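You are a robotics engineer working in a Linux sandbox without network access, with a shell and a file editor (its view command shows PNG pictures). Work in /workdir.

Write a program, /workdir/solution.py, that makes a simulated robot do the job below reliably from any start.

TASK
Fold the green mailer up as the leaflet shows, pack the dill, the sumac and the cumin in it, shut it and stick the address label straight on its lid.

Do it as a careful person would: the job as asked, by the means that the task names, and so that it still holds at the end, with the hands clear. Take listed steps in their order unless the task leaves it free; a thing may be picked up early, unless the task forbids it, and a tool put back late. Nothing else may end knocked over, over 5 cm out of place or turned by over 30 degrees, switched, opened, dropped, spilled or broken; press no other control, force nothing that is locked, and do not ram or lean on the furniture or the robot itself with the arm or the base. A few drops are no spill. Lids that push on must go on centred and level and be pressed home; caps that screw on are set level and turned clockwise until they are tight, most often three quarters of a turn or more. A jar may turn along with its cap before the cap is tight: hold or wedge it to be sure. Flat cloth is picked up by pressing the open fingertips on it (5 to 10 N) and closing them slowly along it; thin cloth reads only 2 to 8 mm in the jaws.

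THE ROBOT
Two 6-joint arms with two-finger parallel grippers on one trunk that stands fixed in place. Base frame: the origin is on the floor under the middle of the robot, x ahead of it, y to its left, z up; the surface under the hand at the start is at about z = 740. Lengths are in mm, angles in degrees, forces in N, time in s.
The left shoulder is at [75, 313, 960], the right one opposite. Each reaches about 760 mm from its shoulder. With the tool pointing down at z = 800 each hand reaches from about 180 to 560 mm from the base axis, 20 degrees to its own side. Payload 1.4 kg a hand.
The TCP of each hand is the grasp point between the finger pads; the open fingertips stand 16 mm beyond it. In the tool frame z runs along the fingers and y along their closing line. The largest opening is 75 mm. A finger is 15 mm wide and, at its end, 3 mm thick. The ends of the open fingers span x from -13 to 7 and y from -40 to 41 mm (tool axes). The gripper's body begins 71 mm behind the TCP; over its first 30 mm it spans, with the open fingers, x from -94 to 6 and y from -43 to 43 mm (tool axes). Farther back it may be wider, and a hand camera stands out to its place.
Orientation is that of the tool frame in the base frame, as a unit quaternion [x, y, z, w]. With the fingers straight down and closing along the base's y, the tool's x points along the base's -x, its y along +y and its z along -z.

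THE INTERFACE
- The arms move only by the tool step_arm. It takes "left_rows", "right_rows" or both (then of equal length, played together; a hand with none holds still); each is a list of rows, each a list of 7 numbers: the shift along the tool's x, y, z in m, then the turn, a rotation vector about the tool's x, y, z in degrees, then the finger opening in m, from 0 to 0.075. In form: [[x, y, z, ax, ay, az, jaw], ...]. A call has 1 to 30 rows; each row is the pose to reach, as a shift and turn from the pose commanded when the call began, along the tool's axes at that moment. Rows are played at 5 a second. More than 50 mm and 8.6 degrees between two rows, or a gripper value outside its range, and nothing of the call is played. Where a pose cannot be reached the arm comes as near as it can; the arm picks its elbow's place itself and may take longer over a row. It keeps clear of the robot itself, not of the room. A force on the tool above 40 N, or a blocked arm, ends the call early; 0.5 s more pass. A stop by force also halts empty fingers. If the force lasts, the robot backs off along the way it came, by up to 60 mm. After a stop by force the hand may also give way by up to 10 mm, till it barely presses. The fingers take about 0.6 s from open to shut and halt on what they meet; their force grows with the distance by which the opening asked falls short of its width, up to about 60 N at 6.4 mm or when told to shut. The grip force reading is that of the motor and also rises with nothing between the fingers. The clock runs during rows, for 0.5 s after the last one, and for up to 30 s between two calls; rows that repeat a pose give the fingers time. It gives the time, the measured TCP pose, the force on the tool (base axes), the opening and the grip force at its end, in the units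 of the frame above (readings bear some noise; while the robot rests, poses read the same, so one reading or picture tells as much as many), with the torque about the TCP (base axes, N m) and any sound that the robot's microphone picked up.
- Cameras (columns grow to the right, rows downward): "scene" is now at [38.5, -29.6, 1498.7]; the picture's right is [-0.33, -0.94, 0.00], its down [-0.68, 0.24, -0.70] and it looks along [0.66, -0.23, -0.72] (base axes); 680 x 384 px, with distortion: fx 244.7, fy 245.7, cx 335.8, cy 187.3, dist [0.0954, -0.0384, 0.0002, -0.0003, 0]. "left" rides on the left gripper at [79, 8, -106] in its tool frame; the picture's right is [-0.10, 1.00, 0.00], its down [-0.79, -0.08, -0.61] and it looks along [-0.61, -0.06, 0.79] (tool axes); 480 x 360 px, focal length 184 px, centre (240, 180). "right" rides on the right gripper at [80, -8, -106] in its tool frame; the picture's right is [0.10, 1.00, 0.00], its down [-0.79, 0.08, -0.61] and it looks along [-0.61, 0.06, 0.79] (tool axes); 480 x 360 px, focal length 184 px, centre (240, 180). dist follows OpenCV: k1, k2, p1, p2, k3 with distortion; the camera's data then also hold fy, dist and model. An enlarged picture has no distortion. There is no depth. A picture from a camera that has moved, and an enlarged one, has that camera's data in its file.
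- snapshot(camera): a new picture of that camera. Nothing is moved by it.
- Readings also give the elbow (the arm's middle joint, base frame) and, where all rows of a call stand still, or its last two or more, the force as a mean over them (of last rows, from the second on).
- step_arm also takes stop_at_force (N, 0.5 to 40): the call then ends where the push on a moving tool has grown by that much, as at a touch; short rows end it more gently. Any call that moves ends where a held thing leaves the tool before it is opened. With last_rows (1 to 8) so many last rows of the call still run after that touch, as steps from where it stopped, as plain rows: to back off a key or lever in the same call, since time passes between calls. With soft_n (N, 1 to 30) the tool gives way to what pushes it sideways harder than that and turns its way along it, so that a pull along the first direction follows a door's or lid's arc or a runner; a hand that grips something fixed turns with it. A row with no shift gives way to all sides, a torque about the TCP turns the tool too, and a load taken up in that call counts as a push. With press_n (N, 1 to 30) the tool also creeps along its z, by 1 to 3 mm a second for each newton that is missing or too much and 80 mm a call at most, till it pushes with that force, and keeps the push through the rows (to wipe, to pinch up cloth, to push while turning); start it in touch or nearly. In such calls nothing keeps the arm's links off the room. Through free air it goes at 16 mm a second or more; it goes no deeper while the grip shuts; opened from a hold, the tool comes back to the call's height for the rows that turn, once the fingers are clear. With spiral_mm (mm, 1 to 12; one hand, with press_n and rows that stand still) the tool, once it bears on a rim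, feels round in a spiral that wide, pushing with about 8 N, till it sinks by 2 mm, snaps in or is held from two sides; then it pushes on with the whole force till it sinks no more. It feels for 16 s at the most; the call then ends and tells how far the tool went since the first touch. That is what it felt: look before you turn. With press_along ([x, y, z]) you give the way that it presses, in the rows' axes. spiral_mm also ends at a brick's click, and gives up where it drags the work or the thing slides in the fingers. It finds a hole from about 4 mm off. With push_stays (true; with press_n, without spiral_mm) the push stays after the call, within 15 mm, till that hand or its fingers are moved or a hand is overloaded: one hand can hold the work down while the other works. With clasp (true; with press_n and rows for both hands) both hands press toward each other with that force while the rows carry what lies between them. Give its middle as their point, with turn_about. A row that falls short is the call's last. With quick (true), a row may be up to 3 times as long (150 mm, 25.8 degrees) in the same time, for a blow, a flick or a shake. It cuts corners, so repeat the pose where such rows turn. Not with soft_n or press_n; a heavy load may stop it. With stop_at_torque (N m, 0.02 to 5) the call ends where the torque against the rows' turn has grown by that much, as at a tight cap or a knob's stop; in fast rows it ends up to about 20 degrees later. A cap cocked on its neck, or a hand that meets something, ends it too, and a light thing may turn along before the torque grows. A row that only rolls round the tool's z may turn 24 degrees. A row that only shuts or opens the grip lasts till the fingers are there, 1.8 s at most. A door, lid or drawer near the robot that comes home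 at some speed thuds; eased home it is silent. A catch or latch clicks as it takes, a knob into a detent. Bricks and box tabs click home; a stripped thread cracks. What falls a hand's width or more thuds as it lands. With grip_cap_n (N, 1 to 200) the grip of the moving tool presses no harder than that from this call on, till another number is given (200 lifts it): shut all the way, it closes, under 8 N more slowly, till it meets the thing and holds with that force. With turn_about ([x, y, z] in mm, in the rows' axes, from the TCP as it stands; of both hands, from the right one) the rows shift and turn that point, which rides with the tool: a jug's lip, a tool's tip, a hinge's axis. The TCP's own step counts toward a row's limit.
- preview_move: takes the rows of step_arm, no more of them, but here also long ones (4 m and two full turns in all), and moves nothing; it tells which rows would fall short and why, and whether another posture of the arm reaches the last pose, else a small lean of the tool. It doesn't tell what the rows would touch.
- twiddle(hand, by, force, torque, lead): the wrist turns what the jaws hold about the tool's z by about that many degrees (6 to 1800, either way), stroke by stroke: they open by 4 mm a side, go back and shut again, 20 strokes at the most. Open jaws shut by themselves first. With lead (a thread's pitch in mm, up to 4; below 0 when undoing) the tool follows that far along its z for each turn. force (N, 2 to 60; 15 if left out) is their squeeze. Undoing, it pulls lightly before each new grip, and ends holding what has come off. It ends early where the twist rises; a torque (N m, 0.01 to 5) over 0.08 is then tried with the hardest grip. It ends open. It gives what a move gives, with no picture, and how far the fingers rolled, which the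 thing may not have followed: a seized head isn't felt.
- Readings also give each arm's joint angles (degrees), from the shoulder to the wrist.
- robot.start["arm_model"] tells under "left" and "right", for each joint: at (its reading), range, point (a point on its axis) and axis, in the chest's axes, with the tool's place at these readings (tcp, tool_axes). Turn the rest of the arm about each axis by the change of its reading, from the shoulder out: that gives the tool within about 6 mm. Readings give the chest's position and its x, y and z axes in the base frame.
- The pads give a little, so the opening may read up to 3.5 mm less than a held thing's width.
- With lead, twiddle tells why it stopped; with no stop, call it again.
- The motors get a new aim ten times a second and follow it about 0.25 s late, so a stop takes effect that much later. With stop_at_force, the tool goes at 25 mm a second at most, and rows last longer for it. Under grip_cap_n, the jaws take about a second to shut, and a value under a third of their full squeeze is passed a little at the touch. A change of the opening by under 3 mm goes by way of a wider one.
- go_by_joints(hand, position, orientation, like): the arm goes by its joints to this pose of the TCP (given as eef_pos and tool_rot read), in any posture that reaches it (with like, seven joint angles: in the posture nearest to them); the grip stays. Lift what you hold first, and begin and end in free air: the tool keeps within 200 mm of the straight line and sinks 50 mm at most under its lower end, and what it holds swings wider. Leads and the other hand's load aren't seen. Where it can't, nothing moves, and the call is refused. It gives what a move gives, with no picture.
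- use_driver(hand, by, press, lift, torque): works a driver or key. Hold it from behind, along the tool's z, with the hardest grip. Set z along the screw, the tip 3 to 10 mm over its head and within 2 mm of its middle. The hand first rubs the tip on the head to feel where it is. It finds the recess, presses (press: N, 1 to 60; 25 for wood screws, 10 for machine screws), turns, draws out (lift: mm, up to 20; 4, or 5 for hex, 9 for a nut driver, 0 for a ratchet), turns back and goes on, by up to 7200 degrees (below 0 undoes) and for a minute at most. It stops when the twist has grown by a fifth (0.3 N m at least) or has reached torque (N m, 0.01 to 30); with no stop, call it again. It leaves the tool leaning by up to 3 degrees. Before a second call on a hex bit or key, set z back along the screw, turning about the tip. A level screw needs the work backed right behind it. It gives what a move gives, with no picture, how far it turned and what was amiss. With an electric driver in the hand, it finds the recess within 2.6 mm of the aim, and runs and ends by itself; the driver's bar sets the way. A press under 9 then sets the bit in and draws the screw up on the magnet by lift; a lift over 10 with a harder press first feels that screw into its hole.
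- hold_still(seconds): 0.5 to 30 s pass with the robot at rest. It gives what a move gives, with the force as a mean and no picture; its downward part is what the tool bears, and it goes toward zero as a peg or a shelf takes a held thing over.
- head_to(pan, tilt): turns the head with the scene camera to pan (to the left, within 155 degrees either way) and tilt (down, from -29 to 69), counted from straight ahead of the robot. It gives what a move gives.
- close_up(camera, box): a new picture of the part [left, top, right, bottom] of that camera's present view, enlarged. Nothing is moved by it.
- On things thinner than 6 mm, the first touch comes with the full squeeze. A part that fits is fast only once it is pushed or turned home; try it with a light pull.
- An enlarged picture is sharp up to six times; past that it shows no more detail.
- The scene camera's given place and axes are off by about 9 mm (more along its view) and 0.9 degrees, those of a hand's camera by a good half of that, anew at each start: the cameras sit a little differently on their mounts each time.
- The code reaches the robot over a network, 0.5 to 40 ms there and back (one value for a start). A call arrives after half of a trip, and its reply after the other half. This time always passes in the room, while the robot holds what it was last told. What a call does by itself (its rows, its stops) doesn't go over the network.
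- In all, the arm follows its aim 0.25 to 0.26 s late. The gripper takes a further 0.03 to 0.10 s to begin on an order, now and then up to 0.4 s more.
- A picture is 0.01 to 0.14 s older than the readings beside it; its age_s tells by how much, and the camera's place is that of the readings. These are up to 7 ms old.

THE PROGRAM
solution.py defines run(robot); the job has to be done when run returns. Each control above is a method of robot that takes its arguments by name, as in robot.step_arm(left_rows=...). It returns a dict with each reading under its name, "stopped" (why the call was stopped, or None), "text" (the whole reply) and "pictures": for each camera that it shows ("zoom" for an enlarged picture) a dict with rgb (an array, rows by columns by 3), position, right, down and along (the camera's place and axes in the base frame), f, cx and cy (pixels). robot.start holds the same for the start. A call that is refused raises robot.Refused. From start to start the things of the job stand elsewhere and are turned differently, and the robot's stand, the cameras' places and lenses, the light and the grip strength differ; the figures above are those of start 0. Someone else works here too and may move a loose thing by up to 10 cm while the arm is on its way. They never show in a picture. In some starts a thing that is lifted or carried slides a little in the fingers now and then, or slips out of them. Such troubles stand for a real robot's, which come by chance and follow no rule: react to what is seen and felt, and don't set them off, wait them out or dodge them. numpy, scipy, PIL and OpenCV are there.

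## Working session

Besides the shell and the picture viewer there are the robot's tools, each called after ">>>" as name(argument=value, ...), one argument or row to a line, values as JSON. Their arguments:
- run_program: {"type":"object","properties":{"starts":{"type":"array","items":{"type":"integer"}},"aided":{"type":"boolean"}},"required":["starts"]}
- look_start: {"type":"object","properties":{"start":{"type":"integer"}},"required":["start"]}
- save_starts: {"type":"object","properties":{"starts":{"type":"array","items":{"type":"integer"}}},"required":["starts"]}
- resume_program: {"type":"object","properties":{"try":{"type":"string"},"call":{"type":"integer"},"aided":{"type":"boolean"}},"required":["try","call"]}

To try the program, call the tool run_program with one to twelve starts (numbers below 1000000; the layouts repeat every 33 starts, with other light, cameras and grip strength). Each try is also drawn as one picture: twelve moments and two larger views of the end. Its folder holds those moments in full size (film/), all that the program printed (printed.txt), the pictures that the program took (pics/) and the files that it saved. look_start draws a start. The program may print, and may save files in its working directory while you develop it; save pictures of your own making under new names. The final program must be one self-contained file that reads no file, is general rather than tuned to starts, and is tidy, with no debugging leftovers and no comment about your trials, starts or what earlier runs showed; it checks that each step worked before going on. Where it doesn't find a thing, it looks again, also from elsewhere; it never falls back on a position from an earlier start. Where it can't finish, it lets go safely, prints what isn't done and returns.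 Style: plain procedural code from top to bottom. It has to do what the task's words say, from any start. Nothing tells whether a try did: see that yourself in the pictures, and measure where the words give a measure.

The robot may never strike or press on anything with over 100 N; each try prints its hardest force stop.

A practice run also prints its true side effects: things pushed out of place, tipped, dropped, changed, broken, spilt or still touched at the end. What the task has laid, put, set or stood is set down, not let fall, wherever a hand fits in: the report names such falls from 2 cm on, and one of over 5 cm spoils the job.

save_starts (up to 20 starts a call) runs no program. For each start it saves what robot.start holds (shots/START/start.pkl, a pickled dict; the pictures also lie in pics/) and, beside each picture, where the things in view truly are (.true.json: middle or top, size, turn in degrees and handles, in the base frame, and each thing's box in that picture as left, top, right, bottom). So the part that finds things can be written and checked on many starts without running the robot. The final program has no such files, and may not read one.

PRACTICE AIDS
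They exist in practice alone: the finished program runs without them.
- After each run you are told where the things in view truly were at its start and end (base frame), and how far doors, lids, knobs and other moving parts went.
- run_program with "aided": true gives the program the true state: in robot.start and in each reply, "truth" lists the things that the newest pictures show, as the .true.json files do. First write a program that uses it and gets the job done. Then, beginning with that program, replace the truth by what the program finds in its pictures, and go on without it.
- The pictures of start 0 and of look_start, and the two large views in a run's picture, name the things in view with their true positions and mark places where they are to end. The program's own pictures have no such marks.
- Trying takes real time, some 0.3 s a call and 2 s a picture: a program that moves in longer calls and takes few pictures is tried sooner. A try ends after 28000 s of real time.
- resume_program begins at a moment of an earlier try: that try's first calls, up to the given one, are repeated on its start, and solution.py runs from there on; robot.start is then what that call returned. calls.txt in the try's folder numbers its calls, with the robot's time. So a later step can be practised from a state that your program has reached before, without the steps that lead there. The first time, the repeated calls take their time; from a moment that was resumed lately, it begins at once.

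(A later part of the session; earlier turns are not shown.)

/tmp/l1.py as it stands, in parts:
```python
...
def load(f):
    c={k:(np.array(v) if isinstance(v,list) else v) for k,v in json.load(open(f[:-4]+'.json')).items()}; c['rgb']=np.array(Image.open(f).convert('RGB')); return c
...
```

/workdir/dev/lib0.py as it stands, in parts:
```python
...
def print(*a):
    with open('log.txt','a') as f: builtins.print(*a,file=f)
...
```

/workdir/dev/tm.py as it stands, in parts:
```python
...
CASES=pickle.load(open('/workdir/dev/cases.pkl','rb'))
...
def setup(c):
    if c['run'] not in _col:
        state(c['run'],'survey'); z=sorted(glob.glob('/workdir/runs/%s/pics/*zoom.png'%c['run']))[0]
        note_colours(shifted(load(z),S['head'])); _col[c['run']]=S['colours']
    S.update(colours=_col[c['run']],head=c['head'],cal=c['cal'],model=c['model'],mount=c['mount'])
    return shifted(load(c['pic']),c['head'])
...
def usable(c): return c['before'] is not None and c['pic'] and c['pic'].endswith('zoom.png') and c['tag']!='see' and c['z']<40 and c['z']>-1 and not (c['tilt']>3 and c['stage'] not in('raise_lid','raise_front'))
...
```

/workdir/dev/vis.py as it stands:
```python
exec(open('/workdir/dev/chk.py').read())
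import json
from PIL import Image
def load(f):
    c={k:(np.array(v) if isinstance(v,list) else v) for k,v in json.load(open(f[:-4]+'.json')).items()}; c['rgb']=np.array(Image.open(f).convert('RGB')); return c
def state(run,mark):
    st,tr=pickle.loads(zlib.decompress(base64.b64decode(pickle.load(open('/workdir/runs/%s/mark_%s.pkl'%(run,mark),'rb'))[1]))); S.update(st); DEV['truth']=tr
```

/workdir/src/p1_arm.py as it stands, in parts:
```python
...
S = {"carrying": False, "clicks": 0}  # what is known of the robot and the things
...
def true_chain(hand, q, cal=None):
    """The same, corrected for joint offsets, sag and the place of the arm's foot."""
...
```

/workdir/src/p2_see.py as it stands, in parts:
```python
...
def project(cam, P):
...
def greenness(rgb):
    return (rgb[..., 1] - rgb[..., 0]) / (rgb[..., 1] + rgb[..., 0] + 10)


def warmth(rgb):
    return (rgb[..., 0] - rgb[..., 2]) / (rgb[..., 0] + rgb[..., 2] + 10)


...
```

```bash
cd /workdir && cat src/p6_pack.py src/p7_label.py
```

```text
# ---------------------------------------------------------------- packing

TINS = ("dill", "sumac", "cumin")
BOARD = 8.0


def tin_aim(P, heading, lean, jaw, lift=0, tilt=(0, 0, 0)):
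    """The left hand on a tin that stands on the point P. It leans toward the heading, and tilts the tin with it."""
    R = turn(0, 0, heading) @ turn(*tilt)
    slant = np.linalg.norm(tilt)
    middle = P + (21 * sin(slant) + 11 * cos(slant) + lift) * UP
    return middle + R @ [(20 - lean) / 6, 0, (lean - 20) / 12 - 6], R @ grip_axes(0, lean), jaw, np.zeros(3)


def tin_approach(P, others):
    """The most upright way to take the tin at P: the heading toward which the hand leans, and its lean."""
    shoulder = S["model"][LEFT]["point"][0]
    toward = np.degrees(np.arctan2(shoulder[1] - P[1], shoulder[0] - P[0]))
    for lean in range(20, 51, 5):
        for swing in (-30, -15, 0, 15):
            aim = tin_aim(P, toward + swing, lean, 64)
            camera = aim[0] + aim[1] @ [88, 0, -134]
            q = reach(LEFT, aim)
            if q is not None and q[2] > 40 and all(np.linalg.norm(camera - other) > 62 for other in others):
                return toward + swing, lean
    raise Trouble("a tin is out of reach")


def pack_tin(name, slot):
    tins = find_tins()
    P = tins.pop(name)
    heading, lean = tin_approach(P, tins.values())

    def over_box(x, y, lift, jaw=36):
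        return tin_aim(to_world([x, y, CARD]), S["box"][2] + 180, lean, jaw, lift, (-8, min(0, 26 - lean), 0))

    travel(left=[tin_aim(P, heading, lean, 66, lift) for lift in (90, 32)])
    trim(LEFT)
    hpeek(LEFT); collect("over tin")
    if np.linalg.norm(find_tins()[name] - P) > 5:
        log("tin moved")
        travel(left=[tin_aim(P, heading, lean, 66, 90)])
        return pack_tin(name, slot)
    move(step=12, left=[tin_aim(P, heading, lean, 66)])
    move(left=[tin_aim(P, heading, lean, jaw) for jaw in (50, 38, 36, 36)])
    rq("tin", LEFT)
    S["carrying"] = True
    move(step=30, left=[tin_aim(P, heading, lean, 36, 40), over_box(-170, -45, 72), over_box(slot, -20, 72), over_box(slot, 3, 58)])
    trim(LEFT)
    move(step=14, left=[over_box(slot, 3, 8)])
    move(step=3, left=[over_box(slot, 3, 0)])
    rq("set", LEFT)
    S["carrying"] = False
    move(left=[over_box(slot, 3, 0, jaw) for jaw in (45, 52, 52)])
    move(step=30, left=[over_box(slot, -2, 60, 52), over_box(slot, -20, 72, 52), over_box(-170, -45, 90, 60)])
    locate()
    peek()


def pack():
    scene_view(); scene_zoom(np.array([520, 370, TABLE]), 260); collect("board")
    for name, slot in zip(TINS, (48, 0, -48)):
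        pack_tin(name, slot)
    log({k: to_box(v) for k, v in find_tins().items()})


# ---------------------------------------------------------------- shutting

LID = 55.5  # the height of the shut mailer


def lid_aim(hand, x, h, ahead, lean, jaw, push=(0, 0, 0)):
    """A hand from the side with its fingers flat to the lid, h above the lid's crease and ahead of its plane."""
    R = panel(S["fold"], "lid")[1] @ turn(-90, 0, 0)
    P = on(S["fold"], "lid", [SIDE[hand] * x, 99 + h, CARD / 2 + ahead])
    return pose(P, R @ own_axes(hand, 0, lean), jaw, push)


def beside(hand):
    return pose([SIDE[hand] * 180, -20, 115], own_axes(hand, -15, 35, -5), 40)


def tuck_aim(angle, push=0, gap=0, x=-15, radius=38):
    fold = dict(S["fold"], tuck=angle)
    flex = np.interp(angle, [0, 12, 55, 85], [0, 8, 7, 0])
    return touching(on(fold, "tuck", [x, 188 + radius, -gap]) - [0, flex, 0], panel(fold, "tuck")[1][:, 2], own_axes(RIGHT, 0, 42, -12), push)


def bend(hand, aim_at, peak, push, braced):
    """Pushes a flap round its crease bit by bit, as hard as it takes. A braced other hand pushes back as hard."""
    holder, angles, reached = other(hand), np.arange(0, peak + 30, 2), 0
    held = S["aim"][holder]
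    p0, R0 = held[:2]
    path = np.array([aim_at(angle)[0] for angle in angles])
    for _ in range(20):
        p, R = where(holder)
        goal = min(reached + np.interp(reached, [20, 60], [14, 22]), peak + 6)
        aim, load = aim_at(goal), aim_at(reached - np.interp(reached, [20, 60], [8, -6]), push * np.interp(reached, [35, 75], [1, 0.45]))[3]
        paths = {hand: [(p + R @ R0.T @ (aim[0] - p0), *aim[1:3], load)] * 2}
        if braced:
            paths[holder] = [(*held[:3], held[3] - load * [1, 1, 0])]
        move(step=8, **paths)
        p, R = where(holder)
        reached = angles[np.linalg.norm(path - p0 - R0 @ R.T @ (where(hand)[0] - p), axis=1).argmin()]
        rq("bend %d %.1f" % (reached, push), *HANDS); peek((0, 30, 110), 130)
        if reached >= peak - 2:
            return
        push = np.clip(push + 0.1 * (goal - reached - 3), 0, 12)
    raise Trouble("a flap would not bend")


def fold_tuck():
    """The left hand holds the lid by its edge while the right bends the tuck flap over."""
    peak = 126
    travel(left=[lid_aim(LEFT, 170, 70, 0, 60, 40), lid_aim(LEFT, 145, 56, 0, 66, 40)])
    move(step=20, left=[lid_aim(LEFT, 64, 32, 0, 68, 40)])
    trim(LEFT)
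    move(left=[lid_aim(LEFT, 64, 32, 0, 68, jaw) for jaw in (20, 8, 0, 0)])
    locate()
    rest = dict(S["fold"])
    S["fold"].update(back=90, lid=10)
    held = lid_aim(LEFT, 64, 32, 0, 68, 0, -4 * UP)
    move(step=45, left=[held], right=[raised(changed(RIGHT), 40), tuck_aim(0, gap=18, x=150)])
    move(step=25, right=[tuck_aim(0, gap=18), tuck_aim(0, gap=12)])
    trim(RIGHT)
    rq("lid held", *HANDS); peek((0, 30, 120), 130)
    bend(RIGHT, tuck_aim, peak, 6, True)
    wait(2)
    peek((0, 30, 120), 130)
    move(step=15, right=[tuck_aim(a) for a in np.linspace(peak, 60, 4)] + [tuck_aim(60, gap=15)], left=[held])
    S["fold"] = rest
    move(step=30, right=[changed(RIGHT, d) for d in ([60, -10, 40], [170, -40, 0])], left=[held, lid_aim(LEFT, 64, 32, 0, 68, 0)])
    move(step=30, left=[changed(LEFT, jaw=40), changed(LEFT, [-85, 0, 25], jaw=40), beside(LEFT)])
    locate()
    rq("let", *HANDS); peek((0, 30, 100), 130)


def wing_aim(hand, angle, push=0, gap=0):
    """The front finger on the outside of a wing that stands at angle, the rear finger behind the lid."""
    x = 81.7 + 32 * cos(angle) + (1.4 + gap) * sin(angle) + np.interp(angle, [0, 60, 120, 150], [0, 3.5, 3.5, 0])
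    front = 32 * sin(angle) - (1.4 + gap) * cos(angle) + np.interp(angle, [0, 15, 50, 80, 100], [-3, 7, 7, 0, 0])
    jaw = front + np.interp(angle, [100, 125], [9, 1.4]) if angle > 100 else 41
    load = push * np.array([-SIDE[hand] * sin(angle), -max(cos(angle), 0), 0])
    return lid_aim(hand, x, np.interp(angle, [60, 130], [46, 38]), front - jaw / 2, np.interp(angle, [0, 60, 130], [52, 58, 69]), jaw, load)


def fold_wing(hand):
    holder, peak = other(hand), 148
    hold_front(holder, 91, 25, 33)
    slide(holder, berth(400, 140, 305 if hand == RIGHT else 150), 10)
    behind = wing_aim(hand, 0, gap=14)
    out = to_world([SIDE[hand] * 45, 0, 12]) - to_world([0, 0, 0])
    travel(**{hand: [lid_aim(hand, 185, 70, 50, 48, 41), (behind[0] + out, *behind[1:]), behind]})
    trim(hand)
    rq("behind", *HANDS)
    bend(hand, lambda angle, push=0: wing_aim(hand, angle, push), 72, 3, False)
    for part in np.split(np.linspace(76, peak, 9), 3):
        move(step=8, **{hand: [wing_aim(hand, a, np.interp(a, [100, 140], [1.5, 1])) for a in part]})
        rq("wing", *HANDS); peek((SIDE[hand] * 60, 40, 100), 90)
    wait(3)
    peek((SIDE[hand] * 60, 40, 100), 90)
    move(step=20, **{hand: [wing_aim(hand, a) for a in (120, 95, 75)]})
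    move(step=30, **{hand: [changed(hand, [SIDE[hand] * 55, 0, 30]), beside(hand)]})
    let_go(holder)
    locate()
    rq("let", *HANDS); peek((0, 50, 100), 130)


def right_wing():
    fold_wing(RIGHT)


def left_wing():
    fold_wing(LEFT)


def ridge_aim(angle, load=1, gap=0):
    """The flat of the right fingers on the lid's top edge, with the lid at that angle from upright."""
    P = on({"back": 90, "lid": angle}, "lid", [10, 188, CARD / 2]) + [-25, -3, 2 + gap]
    down = np.interp(angle, [12, 20, 30, 40, 50, 65], [10, 9, 7, 5, 3.5, 2.5])
    return fingertip(P, own_axes(RIGHT, -90, 58, 0), load * np.array([0, -np.interp(angle, [10, 25], [1.5, 0]), -down]))


def lid_angle():
    return S["fold"]["lid"] + S["fold"]["back"] - 90


def lower_lid():
    """Bends the lid down by its top edge, so that it stays half shut."""
    start, peak = lid_angle(), 78
    travel(right=[raised(beside(RIGHT), 60), ridge_aim(start, 0, 55)])
    move(step=15, right=[ridge_aim(start, 0, 14)])
    trim(RIGHT)
    move(step=4, right=[ridge_aim(start, 0), ridge_aim(start, 0.5), ridge_aim(start)])
    rq("ready", RIGHT); peek((0, 20, 90), 130)
    move(step=6, right=[ridge_aim(a) for a in np.linspace(start, peak, 14)])
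    wait(3)
    rq("lid", RIGHT); peek((0, 0, 80), 120)
    move(step=12, right=[ridge_aim(a, 0) for a in (peak, 60, 40)] + [ridge_aim(40, 0, 15)])
    travel(right=[changed(RIGHT, [120, -30, 10])])
    locate()
    rq("let", RIGHT); peek((0, 0, 80), 120)


def backstop(push=0, gap=0, lift=0):
    """The edges of the open left fingers against the back wall."""
    return pose([0, 53 + gap, 30 + lift], own_axes(LEFT, -90, 28, 0), 60, [0, -push, 0])


def steer_aim(lid, tuck, gap=0, x=5):
    """The right hand's front finger on the tuck flap, pushing as hard as that springs back; its rear finger is over the lid."""
    fold, jaw = {"back": 90, "lid": lid, "tuck": tuck}, 44
    P = on(fold, "tuck", [x, 188 + np.interp(lid, [52, 70], [33, 27]), -gap])
    normal, Q = panel(fold, "tuck")[1][:, 2], own_axes(RIGHT, 0, 50, -25)
    push = 0.075 * (tuck - S["fold"]["tuck"]) * normal + np.interp(lid, [52, 70], [0, 2.5]) * panel(fold, "lid")[1][:, 2]
    tip, R = touching(P, normal, Q)[:2]
    return tip + (jaw / 2 + 3) * frame(S["box"])[1] @ [0, cos(25), sin(25)], R, jaw, frame(S["box"])[1] @ push


def home_aim(gap=0, push=0):
    """Both right fingertips on the shut lid."""
    return pose([5, -21, LID + 5 + gap], own_axes(RIGHT, 0, 50, 0), 36, -push * UP)


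def shut():
    """With the left hand behind the mailer, the right pushes the tuck flap in behind the front wall and the lid home."""
    lid, tuck = lid_angle(), S["fold"]["tuck"]
    travel(left=[raised(beside(LEFT), 50), backstop(0, 20, 90), backstop(0, 14, 20)], right=[steer_aim(lid, tuck, 22, 60), steer_aim(lid, tuck, 12)])
    move(step=8, left=[backstop(0, 2)])
    trim(LEFT)
    trim(RIGHT)
    rq("ready", *HANDS); peek((0, 0, 70), 110)
    more, half, away = {hand: np.zeros(3) for hand in HANDS}, min(lid + 9, 51), frame(S["box"])[1][:, 1]
    way = [(half, t) for t in np.linspace(tuck + 10, 116, 5)] + [(52, 118), (58, 118), (64, 118), (71, 116)]
    for lid_goal, tuck_goal in way:
        aims = {RIGHT: steer_aim(lid_goal, tuck_goal)}
        aims[LEFT] = backstop(max(0, aims[RIGHT][3] @ away - 0.7))
        move(step=5, **{hand: [(*aim[:3], aim[3] + more[hand])] * 2 for hand, aim in aims.items()})
        rq("steer %s" % fmt(more[RIGHT], 1), *HANDS); peek((0, 0, 70), 110)
        for hand, aim in aims.items():
            more[hand] = np.clip(more[hand] + 0.17 * (aim[0] - where(hand)[0]), -3, 3)
    move(step=4, left=[backstop(0, 3)], right=[changed(RIGHT, [0, -7, 0], push=(0, -1, -3)), pose([5, -26, LID + 7], own_axes(RIGHT, 0, 50, -3), 44, -5 * UP)])
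    rq("down", *HANDS); peek((0, 0, 70), 110)
    move(step=25, left=[backstop(0, 14, 20), backstop(0, 20, 90), raised(beside(LEFT), 50)])
    move(step=4, right=[home_aim(0, 9)])
    wait(5)
    rq("home", RIGHT); peek((0, 0, 70), 110)
    move(step=20, right=[home_aim(), home_aim(40), beside(RIGHT)])
    locate()
    rq("free", RIGHT); peek((0, 0, 60), 110); log(true_angles())
    wait(10); peek((0, 0, 60), 110); log(true_angles())


# ---------------------------------------------------------------- the label

SPOT = np.array([19.0, 2.0])  # where the leaflet shows the label's middle
FREE = 61.0  # so much of the label stands out of the pinch


def feeder_aim(place, camera, lean, jaw, y=0, z=0, back=0):
    """The right hand at the label's free end, with its pads aimed at the feeder's lip."""
    Q = grip_axes(camera, 0, -lean)
    return pose(np.array([0, y - 14, place[3] + z]) - (8 + back) * Q[:, 2], Q, jaw, place=place)


def label_approach(place):
    """The camera's side and the flattest lean with which the right hand gets at the label's free end."""
    for camera, lean in [(0, 60), (0, 55), (0, 50), (180, 60), (180, 55), (180, 50), (0, 45), (180, 45), (0, 40), (180, 40)]:
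        ways = [feeder_aim(place, camera, lean, 30, *way) for way in ((0, 0, 0), (0, 0, 35), (0, 60, 25), (10, 60, 0))]
        if all(reach(RIGHT, aim) is not None for aim in ways):
            return camera, lean
    raise Trouble("the label is out of reach")


def turn_for_label():
    """Where the hand has to take the label with its wrist turned over, it needs the mailer turned toward it."""
    if label_approach(find_label())[0] == 0:
        return
    Q = own_axes(RIGHT, 0, 30, -20)
    for _ in range(4):
        short = -70 - S["box"][2]
        if short < 5:
            return
        start, end = (fingertip([70, y - 54, 22], Q) for y in (-12, 120 * sin(short)))
        travel(right=[raised(start, 80), start])
        move(step=8, right=[end, end])
        travel(right=[changed(RIGHT, d) for d in ([0, -15, 0], [0, -15, 70], [110, -15, 80])])
        locate()
        log("turned", S["box"])
    raise Trouble("the mailer would not turn")


def take_label():
    place = find_label()
    camera, lean = S["label grip"] = label_approach(place)
    wide = 14 + 42 * cos(lean)
    log("label", place, camera, lean)

    def aim(*way):
        return feeder_aim(place, camera, lean, *way)

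    def lpeek():
        scene_zoom(to_world([0, 0, 90], place), 70); hpeek(RIGHT); log_label()

    swing(RIGHT, aim(wide, 0, 60, 25))
    for back, reaches in ((35, (24, 14, 8, 4, 2)), (18, (10, 5, 3))):
        move(step=15, right=[aim(wide, 0, 0, back)] * 2)
        cam = hand_view(RIGHT)[0]
        place, agree = fit_rim(cam, paper(cam, to_world(place[3] * UP, place), 3), label_rim, place, [8, 8, 4, 8], reaches)
        log("seen", place, agree)
    move(step=6, right=[aim(wide, 0, 0, 14), aim(wide)])
    trim(RIGHT)
    lpeek()
    move(right=[aim(jaw) for jaw in (20, 12, 6, 0, 0, 0)])
    rq("pinched", RIGHT); lpeek()
    move(step=5, right=[aim(0, 6, 14), aim(0, 15, 40), aim(0, 10, 60)])
    rq("peeled", RIGHT); lpeek()


def laying_aim(grip, slope, gap=0, jaw=0, out=0):
    """The right hand holding the label so that its far end is on its spot and it rises at that slope."""
    camera, lean, (x, y, yaw) = grip
    Q = turn(0, 0, yaw)
    return pose([SPOT[0] + x, SPOT[1] + 35 + y, LID + gap] + Q @ [0, -FREE * cos(slope) - out, FREE * sin(slope)], Q @ grip_axes(camera, 0, -lean), jaw)


def presser(hand, x, y, gap=0, push=0):
    return fingertip([x, y, LID + gap], own_axes(hand, *((0, 42, 0) if hand == LEFT else (-90, 25, -10))), -push * UP)


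def lay_label():
    camera = S["label grip"][0]
    locate()
    lean = next(lean for lean in range(60, 29, -5) if all(reach(RIGHT, laying_aim((camera, lean, np.zeros(3)), 7, gap, 7, out)) is not None for gap, out in ((0, 28), (70, 0))))
    grip, slope = (camera, lean, np.zeros(3)), 90 - lean
    log("lean", lean)

    def lpeek():
        peek((19, 0, 70), 70); hpeek(RIGHT); log_label()

    swing(RIGHT, laying_aim(grip, slope, 50))
    move(step=12, right=[laying_aim(grip, slope, 18)])
    trim(RIGHT)
    lpeek(); collect("held label")
    grip = camera, lean, grip[2] - held_label_error(slope, 18)
    log("grip", grip)
    move(step=4, right=[laying_aim(grip, slope, 10)])
    trim(RIGHT)
    lpeek()
    move(step=4, right=[laying_aim(grip, a) for a in np.linspace(slope, 7, 3)])
    rq("laid", RIGHT); lpeek()
    x, y = SPOT
    travel(left=[presser(LEFT, x - 90, 20, 50), presser(LEFT, x, y + 18, 14)])
    move(step=5, left=[presser(LEFT, x, y + 18), presser(LEFT, x, y + 18, 0, 6)])
    rq("pinned", *HANDS); lpeek()
    move(right=[laying_aim(grip, 7, 3, 7)] * 3)
    move(step=4, right=[laying_aim(grip, 7, 3, 7, 25)])
    rq("drawn", *HANDS); lpeek()
    move(step=15, left=[presser(LEFT, x, y + 18), presser(LEFT, x - 50, y + 18, 30)])
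    travel(right=[pose([x, -50, LID + z], grip_axes(camera, 0, -slant), 7) for x, z, slant in ((22, 35, lean - 12), (100, 65, 22))])
    swing(RIGHT, presser(RIGHT, 130, 0, 50))
    locate()
    move(step=10, right=[presser(RIGHT, 74, 0, 12), presser(RIGHT, 74, 0), presser(RIGHT, 74, 0, 0, 10)])
    for dx in (0, -17, 17):
        for end in (-31, 31):
            ways = ((0, 10, 0), (0, 0, 0), (0, 0, 4), (end, 0, 4), (end, 10, 0))
            move(step=10, left=[presser(LEFT, x + dx, y + dy, gap, push) for dy, gap, push in ways])
    travel(left=[presser(LEFT, -60, 0, 50), parked(LEFT)], right=[presser(RIGHT, 74, 0), presser(RIGHT, 110, 0, 50), parked(RIGHT)])
    locate()
    lpeek(); log(true_angles()); collect("done")


STEPS = [wake_up, survey, calibrate_arms, square_blank, raise_lid, move_back, raise_front, crease_front, crease_back,
         left_ears, right_ears, hold_ears, roll_left, change_hands, roll_right, free_box,
         pack, fold_tuck, right_wing, left_wing, lower_lid, shut,
         turn_for_label, take_label, lay_label]
```

```bash
cd /workdir && cat dev/index.py dev/tm.py dev/show.py dev/build.py && ls dev && ls -d tries/* | tail -12
```

```text
"""builds dev/cases.pkl: one record for each collected look"""
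exec(open('/workdir/dev/vis.py').read())
import os,re
out=[]
for d in sorted(glob.glob('/workdir/runs/0[5-9]*_start*')):
    run=os.path.basename(d)
    if int(run[:3])<58 or not os.path.exists(d+'/mark_calibrate_arms.pkl'): continue
    state(run,'calibrate_arms')
    calls=[(int(l.split()[0]),l.split()[3]) for l in open(d+'/calls.txt') if l.split()[0].isdigit()]
    pics=sorted(glob.glob(d+'/pics/*.png'))
    snaps=[p for p in pics if not p.endswith('zoom.png') and not os.path.basename(p).startswith('000')]; zooms=[p for p in pics if p.endswith('zoom.png')]
    cs=[n for n,k in calls if k=='snapshot']; cz=[n for n,k in calls if k=='close_up']
    if len(cs)!=len(snaps) or len(cz)!=len(zooms): print('mismatch',run,len(cs),len(snaps),len(cz),len(zooms)); continue
    M=dict(zip(cs,snaps)); M.update(zip(cz,zooms))
    marks=sorted((pickle.load(open(f,'rb'))[0],os.path.basename(f)[5:-4]) for f in glob.glob(d+'/mark_*.pkl'))
    for f in sorted(glob.glob(d+'/c_*.pkl')):
        c=pickle.load(open(f,'rb')); n=c['call']; DEV['truth']=c['truth']
        stage=next((m for k,m in marks if k>=n),'last')
        m=c['truth']['green mailer']
        out.append(dict(run=run,call=n,tag=c['tag'],stage=stage,before=c['before'],pic=M.get(n),prev=M.get(n-1),q=c['q'],jaw=c['jaw'],aim=c['aim'],
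            box=true_place(),fold={LONG[k]:v for k,v in true_angles().items()},fresh={LONG.get(short(k),k) for k in c['fresh']},tilt=m['tilt'],z=m['centre'][2]-741,
            head=S['head'],cal=S['cal'],model=S['model'],mount=S['mount'],edge=S['edge'],
            things={k:dict(v,mine=mine(np.array(v['centre'],float))) for k,v in c['truth'].items() if 'now' not in v and 'centre' in v},dyaw=S['dev_frame'][1][2]-S['dev_frame'][0][2]))
pickle.dump(out,open('/workdir/dev/cases.pkl','wb')); print(len(out))
"""offline test of see_mailer"""
exec(open('/workdir/dev/vis.py').read())
import time,os
cv2.setNumThreads(1)
CASES=pickle.load(open('/workdir/dev/cases.pkl','rb'))
_col={}
def setup(c):
    if c['run'] not in _col:
        state(c['run'],'survey'); z=sorted(glob.glob('/workdir/runs/%s/pics/*zoom.png'%c['run']))[0]
        note_colours(shifted(load(z),S['head'])); _col[c['run']]=S['colours']
    S.update(colours=_col[c['run']],head=c['head'],cal=c['cal'],model=c['model'],mount=c['mount'])
    return shifted(load(c['pic']),c['head'])
def prior(c):
    fold={n:c['before'][1].get(n,0) for n in NAMES}; play={n:6 for n in NAMES}
    play['base']=2 if c['stage'] in('raise_lid','move_back','raise_front','crease_front') else .3
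    for h in HANDS:
        o,t=c['fold'].get(h+' outer',0),c['fold'].get(h+' top',0)
        st=(0,0,0) if o<45 else (88,5,5) if t<40 else (89.5,81,98)
        for n,v in zip(('outer','top','inner'),st): fold[h+' '+n]=v; play[h+' '+n]=1.9 if st[0]==88 else .7
        if st[0]:
            for n in('front ear','back ear'): fold[h+' '+n]=89.4; play[h+' '+n]=.7
    if c['stage'] in('square_blank','raise_lid','move_back','raise_front','crease_front','crease_back'):
        for n in NAMES:
            if 'ear' in n or n in('tuck','lid'): play[n]=1.9
    S['play']=play
    return c['before'][0],fold
def draw(cam,place,fold):
    look=card_look(cam); o,P,uv,n,col=visible_edges(cam,place,fold); off,v=find_edges(look,uv,n,col,2)
    im=cv2.resize(cam['rgb'][...,::-1],None,fx=1.5,fy=1.5,interpolation=cv2.INTER_CUBIC)
    for p,k,cc in zip(uv*1.5,v,col): cv2.circle(im,(int(p[0]),int(p[1])),2,{1:(0,255,0) if cc else (255,255,0),0:(255,0,255),-1:(0,0,255)}[k],-1)
    return im
def one(i):
    c=CASES[i]; cam=setup(c); place,fold=prior(c); t=time.process_time()
    r=see_mailer(cam,place,fold)
    return i,r,time.process_time()-t
def usable(c): return c['before'] is not None and c['pic'] and c['pic'].endswith('zoom.png') and c['tag']!='see' and c['z']<40 and c['z']>-1 and not (c['tilt']>3 and c['stage'] not in('raise_lid','raise_front'))
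def report(res,lim=(2.6,2.6,1.6),show=25):
    bad=[];by={}
    for i,(sc,neg,place,fold),t in res:
        c=CASES[i]; e=place-c['box']; ea={n:fold[n]-v for n,v in c['fold'].items() if n in c['fresh']}
        by.setdefault(c['stage'],[]).append((e,ea,t,sc,neg))
        big={n:(round(fold[n]),round(c['fold'][n])) for n,v in ea.items() if abs(v)>(3 if n in('back','lid') else 4.5 if n in('front','tuck') else 8) and 'top' not in n and 'inner' not in n}
        if (np.abs(e)>lim).any() or big: bad.append('%d %s %s/%s sc%d/%d e%s tilt%.0f/%.0f %s'%(i,c['run'].replace('_start','_'),c['stage'],c['tag'],sc,neg,fmt(e),fold['base'],c['tilt'],big))
    for st,L in by.items():
        E=np.array([l[0] for l in L]); med=lambda n:np.median([l[1][n] for l in L if n in l[1]] or [0])
        print('%-14s n%d t%.1f sc%d..%d neg%d med%s p90%s'%(st,len(L),np.mean([l[2] for l in L]),min(l[3] for l in L),np.median([l[3] for l in L]),np.median([l[4] for l in L]),fmt(np.median(E,0),1),fmt(np.percentile(np.abs(E),90,0),1)),*['%s%+.1f'%(n[0],med(n)) for n in('front','back','lid','tuck')])
    print(len(bad),'bad of',len(res)); print('\n'.join(bad[::max(1,len(bad)//show)][:show+5]))
if __name__=='__main__':
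    import multiprocessing as mp
    pat=sys.argv[1]; idx=[i for i,c in enumerate(CASES) if usable(c) and re.search(pat,c['run']+' '+c['stage'])][::int(sys.argv[2]) if len(sys.argv)>2 else 1]
    with mp.Pool(2) as p: res=p.map(one,idx,8)
    pickle.dump(res,open('/tmp/tm.pkl','wb')); report(res)
import sys
args=sys.argv[1:]; sys.argv=['x']
exec(open('/workdir/dev/tm.py').read().split("if __name__")[0])
ims=[]
for a in args:
    c=CASES[int(a.rstrip('tc'))]; cam=setup(c); place,fold=prior(c)
    if a.endswith('t'):
        fold.update({k:v for k,v in c['fold'].items() if S['play'][k]>1}); r=fit_mailer(cam,card_look(cam),c['box'],fold,(4,3))
    else: r=see_mailer(cam,place,fold)[2:]
    im=draw(cam,*r)
    if a.endswith('c'):
        L=card_look(cam); im=cv2.resize((np.dstack([L[...,0]*0,L[...,0],L[...,1]])*150+cam['rgb'][...,::-1]*.4).astype(np.uint8),None,fx=1.5,fy=1.5)
    im=im[:,190:830].copy(); cv2.putText(im,a,(2,14),0,.5,(0,255,255),1); ims.append(im)
while len(ims)%3: ims.append(ims[0]*0)
cv2.imwrite('/tmp/c.png',np.vstack([np.hstack(ims[i:i+3]) for i in range(0,len(ims),3)]))
"""build.py stage1,stage2,... [run folder prefix:mark]  -> solution.py (dev build)"""
import sys,glob,pickle,py_compile,os
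os.chdir('/workdir')
src=''.join(open(f).read() for f in sorted(glob.glob('src/p[0-8]*.py')))+open('src/aids.py').read()
if os.path.exists('src/x.py'): src+='\n\n'+open('src/x.py').read()
res=None
if len(sys.argv)>2:
    d,m=sys.argv[2].split(':'); d=sorted(glob.glob('runs/%s*'%d))[-1]; res=pickle.load(open('%s/mark_%s.pkl'%(d,m),'rb'))
    print('resume try',d.split('/')[1],'call',res[0])
st=sys.argv[1]
if '..' in st or st=='all':
    ns={}; exec(src,ns); names=[f.__name__ for f in ns['STEPS']]
    out=[]
    for s in st.split(','):
        if s=='all': out+=names
        elif '..' in s:
            a,b=s.split('..'); out+=names[names.index(a) if a else 0:names.index(b)+1 if b else None]
        else: out.append(s)
    st=','.join(out)
src+='\n\ndef run(robot):\n    dev_run(robot, [%s], %r)\n'%(st,res)
open('solution.py','w').write(src); py_compile.compile('solution.py'); os.system('date')
a1.py
a2.py
a3.py
a4.py
b.sh
build.py
cal.py
calc.py
cases.pkl
chk.py
ctl.py
ctl2.py
e1.py
e10.py
e11.py
e12.py
e13.py
e2.py
e3.py
e4.py
e5.py
e6.py
e7.py
e8.py
e9.py
fit0.py
geo.py
index.py
kin.py
l.sh
last.sh
layouts.pkl
lib0.py
mock.py
mock2.py
mockx.py
mont.py
off.py
show.py
st.py
t1.py
tm.py
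vis.py
viz.pyls: cannot access 'tries/*': No such file or directory
```

```bash
cd /workdir && ls runs | awk -F_ '{print $1}' | uniq -c | awk '{printf "%s:%s ",$2,$1}'; echo; ls runs/061_start27 | grep -v -E "^c_|^mark_" ; cat runs/061_start27/printed.txt | head; grep -l -i "someone\|moved by" runs/*/*.txt 2>/dev/null | head; cat dev/vis.py; cat dev/st.py
```

```text
002:1 004:1 005:1 006:1 007:3 008:2 009:2 010:1 011:1 012:1 013:1 014:1 015:1 016:1 017:1 018:1 019:1 020:1 021:1 022:1 023:1 024:1 025:1 026:1 027:1 028:3 029:2 030:1 031:1 032:1 033:2 034:1 035:1 036:1 037:1 038:1 039:1 040:1 041:1 042:1 043:1 044:1 045:1 046:1 047:1 048:1 049:1 050:1 051:1 052:1 053:1 054:1 055:1 056:1 057:1 058:12 059:10 060:9 061:9 
calls.txt
film
film.png
log.txt
pics
printed.txt
solution.py
exec(open('/workdir/dev/chk.py').read())
import json
from PIL import Image
def load(f):
    c={k:(np.array(v) if isinstance(v,list) else v) for k,v in json.load(open(f[:-4]+'.json')).items()}; c['rgb']=np.array(Image.open(f).convert('RGB')); return c
def state(run,mark):
    st,tr=pickle.loads(zlib.decompress(base64.b64decode(pickle.load(open('/workdir/runs/%s/mark_%s.pkl'%(run,mark),'rb'))[1]))); S.update(st); DEV['truth']=tr
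"""st.py run stage[..stage] [starts] : log of those stages"""
import re,sys,glob
run=sys.argv[1]; a,_,b=sys.argv[2].partition('..'); b=b or a; W=int(__import__('os').environ.get('W',200))
for d in sorted(glob.glob('/workdir/runs/%s_*'%run)):
    if len(sys.argv)>3 and d.split('start')[1] not in sys.argv[3:]: continue
    s=open(d+'/log.txt').read()
    parts=re.split(r'=== MARK (\w+) (\d+) t\d+\n',s); names=parts[1::3]; bodies=parts[0::3]; calls=['0']+parts[2::3]
    src=open(d+'/solution.py').read(); order=re.findall(r'\w+',src[src.rindex('dev_run(robot, [')+15:].split(']')[0])
    if a=='last': i=j=len(bodies)-1
    elif a not in order or order.index(a)>=len(bodies): continue
    else: i,j=order.index(a),order.index(b) if b in order else 99
    t=''.join(bodies[i:j+1]); t=re.sub(r'\n {4,}',' | ',t); t=re.sub(r' +',' ',t).replace('[ ','[').replace(' ]',']'); t=re.sub(r'(\d)\.(?=[ \]])',r'\1',t)
    t=re.sub(r'op2\.\d g5\d|\| off\[[-0-9 ]*\]| t\d+(?= )','',t).replace('  ',' ')
    print('##',d.split('_')[-1],order[i] if i<len(order) else 'end','from',calls[i]); print('\n'.join(l[:W] for l in t.strip().split('\n')))
```

```bash
cd /workdir && cat > /tmp/mv.py <<'E'
import pickle,numpy as np,glob,os,base64,zlib,json
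seen={}
for d in sorted(glob.glob('/workdir/runs/*_start*')):
    ms=sorted((pickle.load(open(f,'rb')),os.path.basename(f)[5:-4]) for f in glob.glob(d+'/mark_*.pkl'))
    if not ms or ms[0][1] not in('wake_up',): continue
    prev=None;out=[]
    for (n,b),name in ms:
        try: st,tr=pickle.loads(zlib.decompress(base64.b64decode(b)))
        except Exception as e: continue
        cur={k:np.array(v['centre']) for k,v in tr.items() if 'centre' in v and 'now' not in v}
        if prev:
            for k in cur:
                if k in prev and np.linalg.norm(cur[k]-prev[k])>12 and not(k=='green mailer' and name not in('survey','calibrate_arms','pack')) and not (k in('dill','sumac','cumin') and cur[k][2]<757) and k!='address label': out.append((name,k,(cur[k]-prev[k]).round().tolist()))
        prev={**(prev or {}),**cur}
    s=d.split('start')[-1]
    seen.setdefault(s,[]).append((os.path.basename(d)[:3],ms[-1][1],out))
for s,L in seen.items():
    print(s,len(L),[ (r,o) for r,l,o in L if o][:3])
E
python3 /tmp/mv.py | cut -c1-330
```

```text
18 5 []
19 5 []
27 7 []
9 2 []
0 3 []
12 4 [('060', [('crease_back', 'dill', [30.0, -99.0, 0.0]), ('crease_back', 'sumac', [29.0, -99.0, 0.0]), ('crease_back', 'cumin', [62.0, -104.0, 0.0])])]
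13 4 []
24 3 [('060', [('pack', 'cumin', [70.0, -34.0, 0.0])])]
29 4 []
3 3 []
30 1 []
7 4 []
2 1 []
22 1 []
```

```bash
cd /workdir && cat > /tmp/rb.py <<'E'
import sys; sys.argv=['x']
exec(open('/workdir/dev/tm.py').read().split("if __name__")[0])
by={}
for c in CASES:
    if not usable(c) or c['stage'] not in('left_ears','right_ears','hold_ears','roll_left','right_wing','change_hands'): continue
    cam=setup(c); rgb=cv2.GaussianBlur(cam['rgb'].astype(np.float32),(0,0),.7)
    w=warmth(rgb)/S['colours'][2]; g=(greenness(rgb)-S['colours'][0])/(S['colours'][1]-S['colours'][0])
    L=rgb[...,0]; tb=np.median(L[(w>.8)&(g<.3)])
    for h in HANDS:
        p,R=true_chain(h,c['q'][h])[:2]
        for nm,pts in(('fing',[(x,s*(c['jaw'][h]/2+5),z) for x in(-8,0) for z in(-20,-30,-40) for s in(-1,1)]),('body',[(x,y,-85) for x in(-60,-40,-20) for y in(-20,0,20)])):
            uv=project(cam,p+np.array(pts)@R.T); ok=(uv>3).all(1)&(uv<[675,380]).all(1)
            for u,v in uv[ok].astype(int):
                if g[v,u]<.62: by.setdefault(c['run'],[]).append((w[v,u],L[v,u]/tb,tb,S['colours'][2]))
for r,L in by.items():
    L=np.array(L); wr=L[L[:,0]>.62]
    print(r,len(L),'tb%.0f warm%.2f'%(np.median(L[:,2]),L[0,3]),'w',np.percentile(L[:,0],[10,50,90]).round(2).tolist(),'L',np.percentile(L[:,1],[10,50,90]).round(2).tolist(),len(wr),np.percentile(wr[:,1],[10,50,90]).round(2).tolist() if len(wr) else '')
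E
python3 /tmp/rb.py; python3 dev/show.py 1178c 1174c 1185c
```

```text
058_start0 369 tb191 warm0.18 w [0.1, 0.35, 0.58] L [0.18, 0.25, 0.32] 19 [0.2, 0.23, 0.26]
058_start12 446 tb196 warm0.19 w [0.13, 0.36, 0.57] L [0.17, 0.25, 0.35] 22 [0.2, 0.25, 0.33]
058_start19 458 tb197 warm0.25 w [0.26, 0.55, 0.72] L [0.17, 0.26, 0.36] 148 [0.2, 0.27, 0.36]
058_start24 454 tb199 warm0.17 w [0.23, 0.47, 0.68] L [0.17, 0.26, 0.36] 83 [0.13, 0.25, 0.3]
058_start27 371 tb179 warm0.18 w [0.24, 0.53, 0.92] L [0.14, 0.21, 0.29] 132 [0.1, 0.2, 0.27]
058_start29 572 tb150 warm0.17 w [0.1, 0.4, 0.56] L [0.17, 0.26, 0.37] 24 [0.07, 0.22, 0.28]
058_start30 496 tb174 warm0.19 w [0.17, 0.44, 0.66] L [0.17, 0.26, 0.34] 73 [0.16, 0.26, 0.33]
058_start7 163 tb202 warm0.16 w [0.12, 0.38, 0.65] L [0.16, 0.22, 0.3] 24 [0.09, 0.22, 0.25]
059_start0 543 tb190 warm0.18 w [0.11, 0.37, 0.59] L [0.17, 0.26, 0.35] 31 [0.1, 0.25, 0.29]
059_start12 532 tb203 warm0.19 w [0.12, 0.35, 0.59] L [0.15, 0.24, 0.35] 34 [0.15, 0.25, 0.31]
059_start18 415 tb206 warm0.18 w [0.23, 0.5, 0.67] L [0.16, 0.24, 0.32] 77 [0.17, 0.23, 0.28]
059_start19 413 tb197 warm0.24 w [0.3, 0.53, 0.7] L [0.17, 0.25, 0.33] 119 [0.2, 0.27, 0.32]
059_start24 499 tb199 warm0.18 w [0.25, 0.49, 0.7] L [0.17, 0.26, 0.36] 112 [0.13, 0.26, 0.32]
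059_start27 543 tb180 warm0.18 w [0.24, 0.55, 0.95] L [0.14, 0.21, 0.3] 224 [0.11, 0.2, 0.26]
059_start29 377 tb152 warm0.17 w [0.14, 0.39, 0.6] L [0.17, 0.25, 0.35] 24 [0.17, 0.24, 0.31]
059_start3 408 tb186 warm0.17 w [0.16, 0.45, 0.87] L [0.14, 0.22, 0.32] 114 [0.1, 0.23, 0.29]
059_start7 414 tb206 warm0.16 w [0.09, 0.41, 0.67] L [0.15, 0.22, 0.29] 68 [0.13, 0.21, 0.25]
060_start19 603 tb197 warm0.25 w [0.29, 0.54, 0.71] L [0.17, 0.26, 0.35] 178 [0.18, 0.27, 0.33]
060_start24 543 tb198 warm0.17 w [0.23, 0.49, 0.68] L [0.17, 0.26, 0.35] 116 [0.13, 0.26, 0.32]
060_start3 533 tb188 warm0.17 w [0.17, 0.49, 0.85] L [0.14, 0.22, 0.33] 193 [0.09, 0.22, 0.29]
061_start0 374 tb173 warm0.18 w [0.09, 0.36, 0.61] L [0.16, 0.24, 0.3] 33 [0.17, 0.24, 0.27]
061_start12 401 tb192 warm0.19 w [0.11, 0.33, 0.56] L [0.15, 0.24, 0.34] 16 [0.18, 0.23, 0.27]
061_start18 540 tb193 warm0.18 w [0.24, 0.5, 0.66] L [0.17, 0.25, 0.33] 89 [0.13, 0.23, 0.29]
061_start2 540 tb181 warm0.17 w [0.18, 0.46, 0.74] L [0.12, 0.2, 0.3] 152 [0.11, 0.21, 0.27]
061_start22 605 tb229 warm0.20 w [0.42, 0.69, 1.01] L [0.17, 0.26, 0.32] 364 [0.16, 0.26, 0.3]
061_start27 563 tb163 warm0.18 w [0.23, 0.58, 0.95] L [0.13, 0.21, 0.3] 250 [0.12, 0.19, 0.26]
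061_start7 600 tb189 warm0.16 w [0.13, 0.4, 0.69] L [0.14, 0.22, 0.3] 110 [0.11, 0.2, 0.26]
```

View /tmp/c.png

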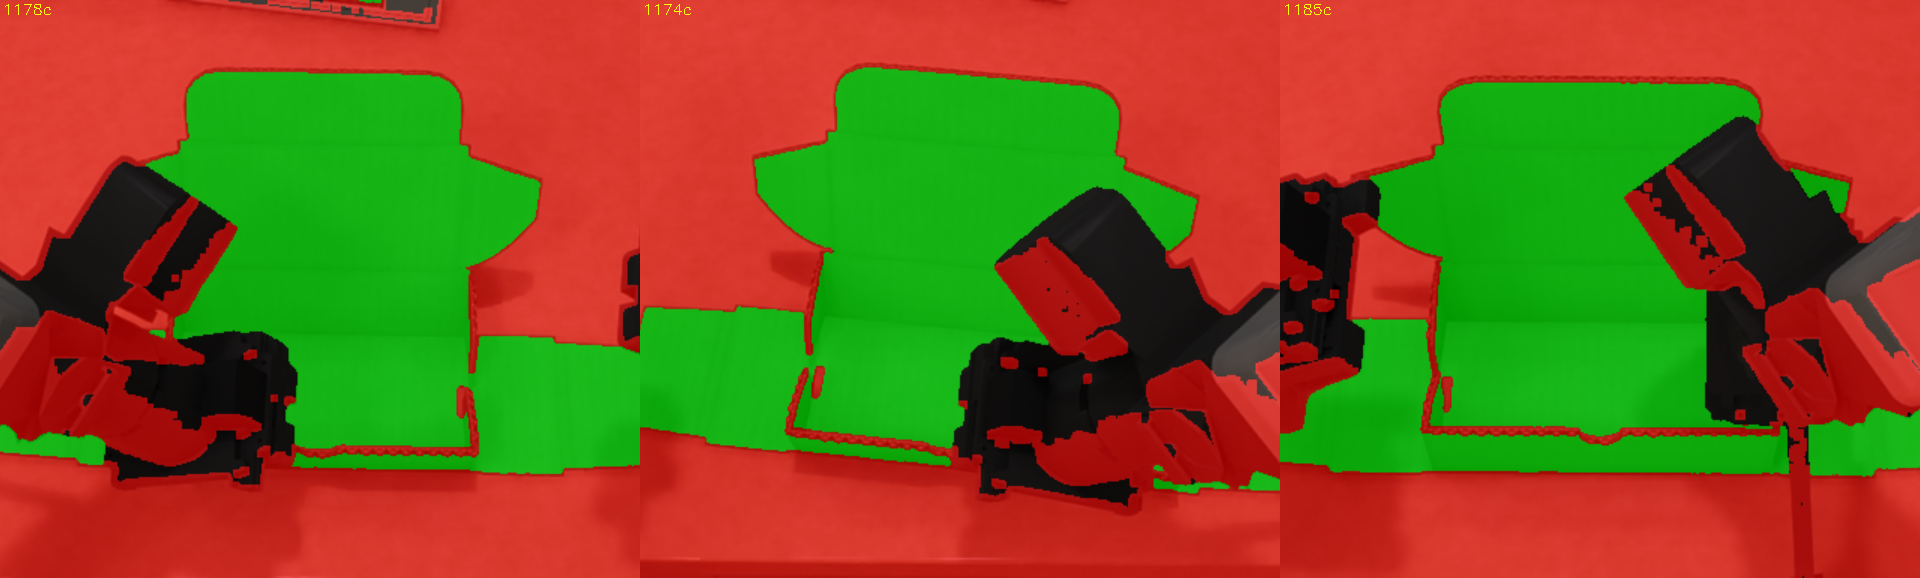

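```bash
cd /workdir && cat > /tmp/tt.py <<'E'
import pickle,cv2,numpy as np
C=pickle.load(open('/workdir/dev/cases.pkl','rb'))
from collections import Counter
print(Counter(c['tag'] for c in C))
f=lambda t:[c for c in C if c['tag']==t]
ims=[cv2.resize(cv2.imread(c['pic']),(480,271)) for c in f('board')[::3][:3]]
ims2=[cv2.resize(cv2.imread(c['pic']),(480,360)) for c in f('over tin')[::7][:3]]
p=[c for c in C if c['tag']=='pack_tin']
ims3=[cv2.resize(cv2.imread(c['pic']),(480,271)) for c in p[2::9][:3]]
ims4=[cv2.resize(cv2.imread(c['pic']),(480,360)) for c in f('held label')[:3]]
ims5=[cv2.resize(cv2.imread(c['prev']),(480,271)) for c in f('held label')[:3]]
cv2.imwrite('/tmp/c.png',np.vstack([np.hstack(x) for x in(ims,ims2,ims3,ims4,ims5)]))
print(f('board')[0]['things'])
E
python3 /tmp/tt.py | cut -c1-1500
```

```text
Counter({'see': 329, 'drag': 256, 'fold_ear': 106, 'raise_lid': 78, 'hold_front': 67, 'tins': 66, 'hold_ears': 45, 'roll_side': 43, 'change_hands': 36, 'slide': 36, 'raise_front': 31, 'crease_front': 31, 'pack_tin': 30, 'crease_back': 28, 'left_ears': 27, 'over tin': 16, 'fold_tuck': 15, 'lay_label': 12, 'free_box': 11, 'fold_wing': 11, 'lower_lid': 5, 'shut': 5, 'board': 5, 'held label': 4, 'done': 4, 'turn_for_label': 2})Traceback (most recent call last):
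  File "/tmp/tt.py", line 12, in <module>
    cv2.imwrite('/tmp/c.png',np.vstack([np.hstack(x) for x in(ims,ims2,ims3,ims4,ims5)]))
                             ~~~~~~~~~^^^^^^^^^^^^^^^^^^^^^^^^^^^^^^^^^^^^^^^^^^^^^^^^^^
    return _nx.concatenate(arrs, 0, dtype=dtype, casting=casting)
           ~~~~~~~~~~~~~~~^^^^^^^^^^^^^^^^^^^^^^^^^^^^^^^^^^^^^^^
ValueError: all the input array dimensions except for the concatenation axis must match exactly, but along dimension 1, the array at index 0 has size 960 and the array at index 1 has size 1440
```

View /tmp/c.png

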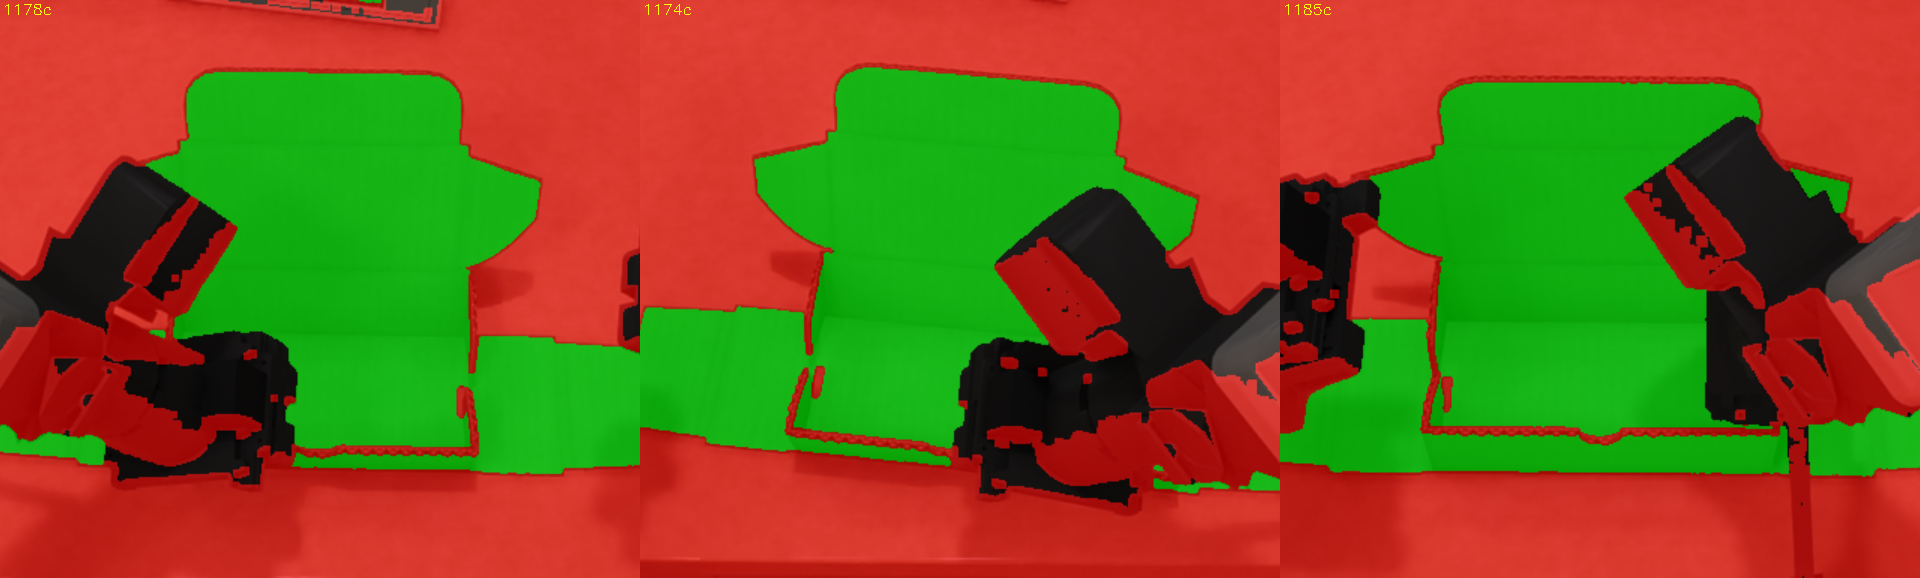

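```bash
cd /workdir && sed -i "s/f('board')\[::3\]\[:3\]/f('board')[::2][:3]/" /tmp/tt.py && python3 /tmp/tt.py | tail -1 | cut -c1-1200
```

```text
{'green mailer': {'name': 'green mailer', 'centre': [387.0, 5.0, 741.0], 'size': [186.0, 93.0, 3.0], 'yaw': -90.0, 'tilt': 0, 'foot_top_z': [740.0, 743.0], 'mine': array([396.17902276,  11.60466975, 741.        ])}, 'dill': {'name': 'dill', 'centre': [475.0, 258.0, 759.0], 'size': [42.0, 42.0, 22.0], 'yaw': 14.0, 'tilt': 0, 'foot_top_z': [748.0, 770.0], 'mine': array([482.19552257, 265.28589049, 759.        ])}, 'sumac': {'name': 'sumac', 'centre': [454.0, 341.0, 759.0], 'size': [42.0, 42.0, 22.0], 'yaw': 14.0, 'tilt': 0, 'foot_top_z': [748.0, 770.0], 'mine': array([460.54633753, 348.11893213, 759.        ])}, 'cumin': {'name': 'cumin', 'centre': [434.0, 423.0, 759.0], 'size': [42.0, 42.0, 22.0], 'yaw': 13.0, 'tilt': 0, 'foot_top_z': [748.0, 770.0], 'mine': array([439.9049511 , 429.95983368, 759.        ])}, 'address label': {'name': 'address label', 'centre': [458.0, -417.0, 815.0], 'size': [50.0, 70.0, 0.0], 'yaw': -54.0, 'tilt': 0, 'foot_top_z': [815.0, 816.0], 'mine': array([ 470.48079487, -409.82651878,  815.        ])}, 'white parcel board': {'name': 'white parcel board', 'centre': [454.0, 341.0, 744.0], 'size': [120.0, 260.0, 8.0], 'yaw': 13.0, 'tilt': 0, 'foot_top_z': [740.
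```

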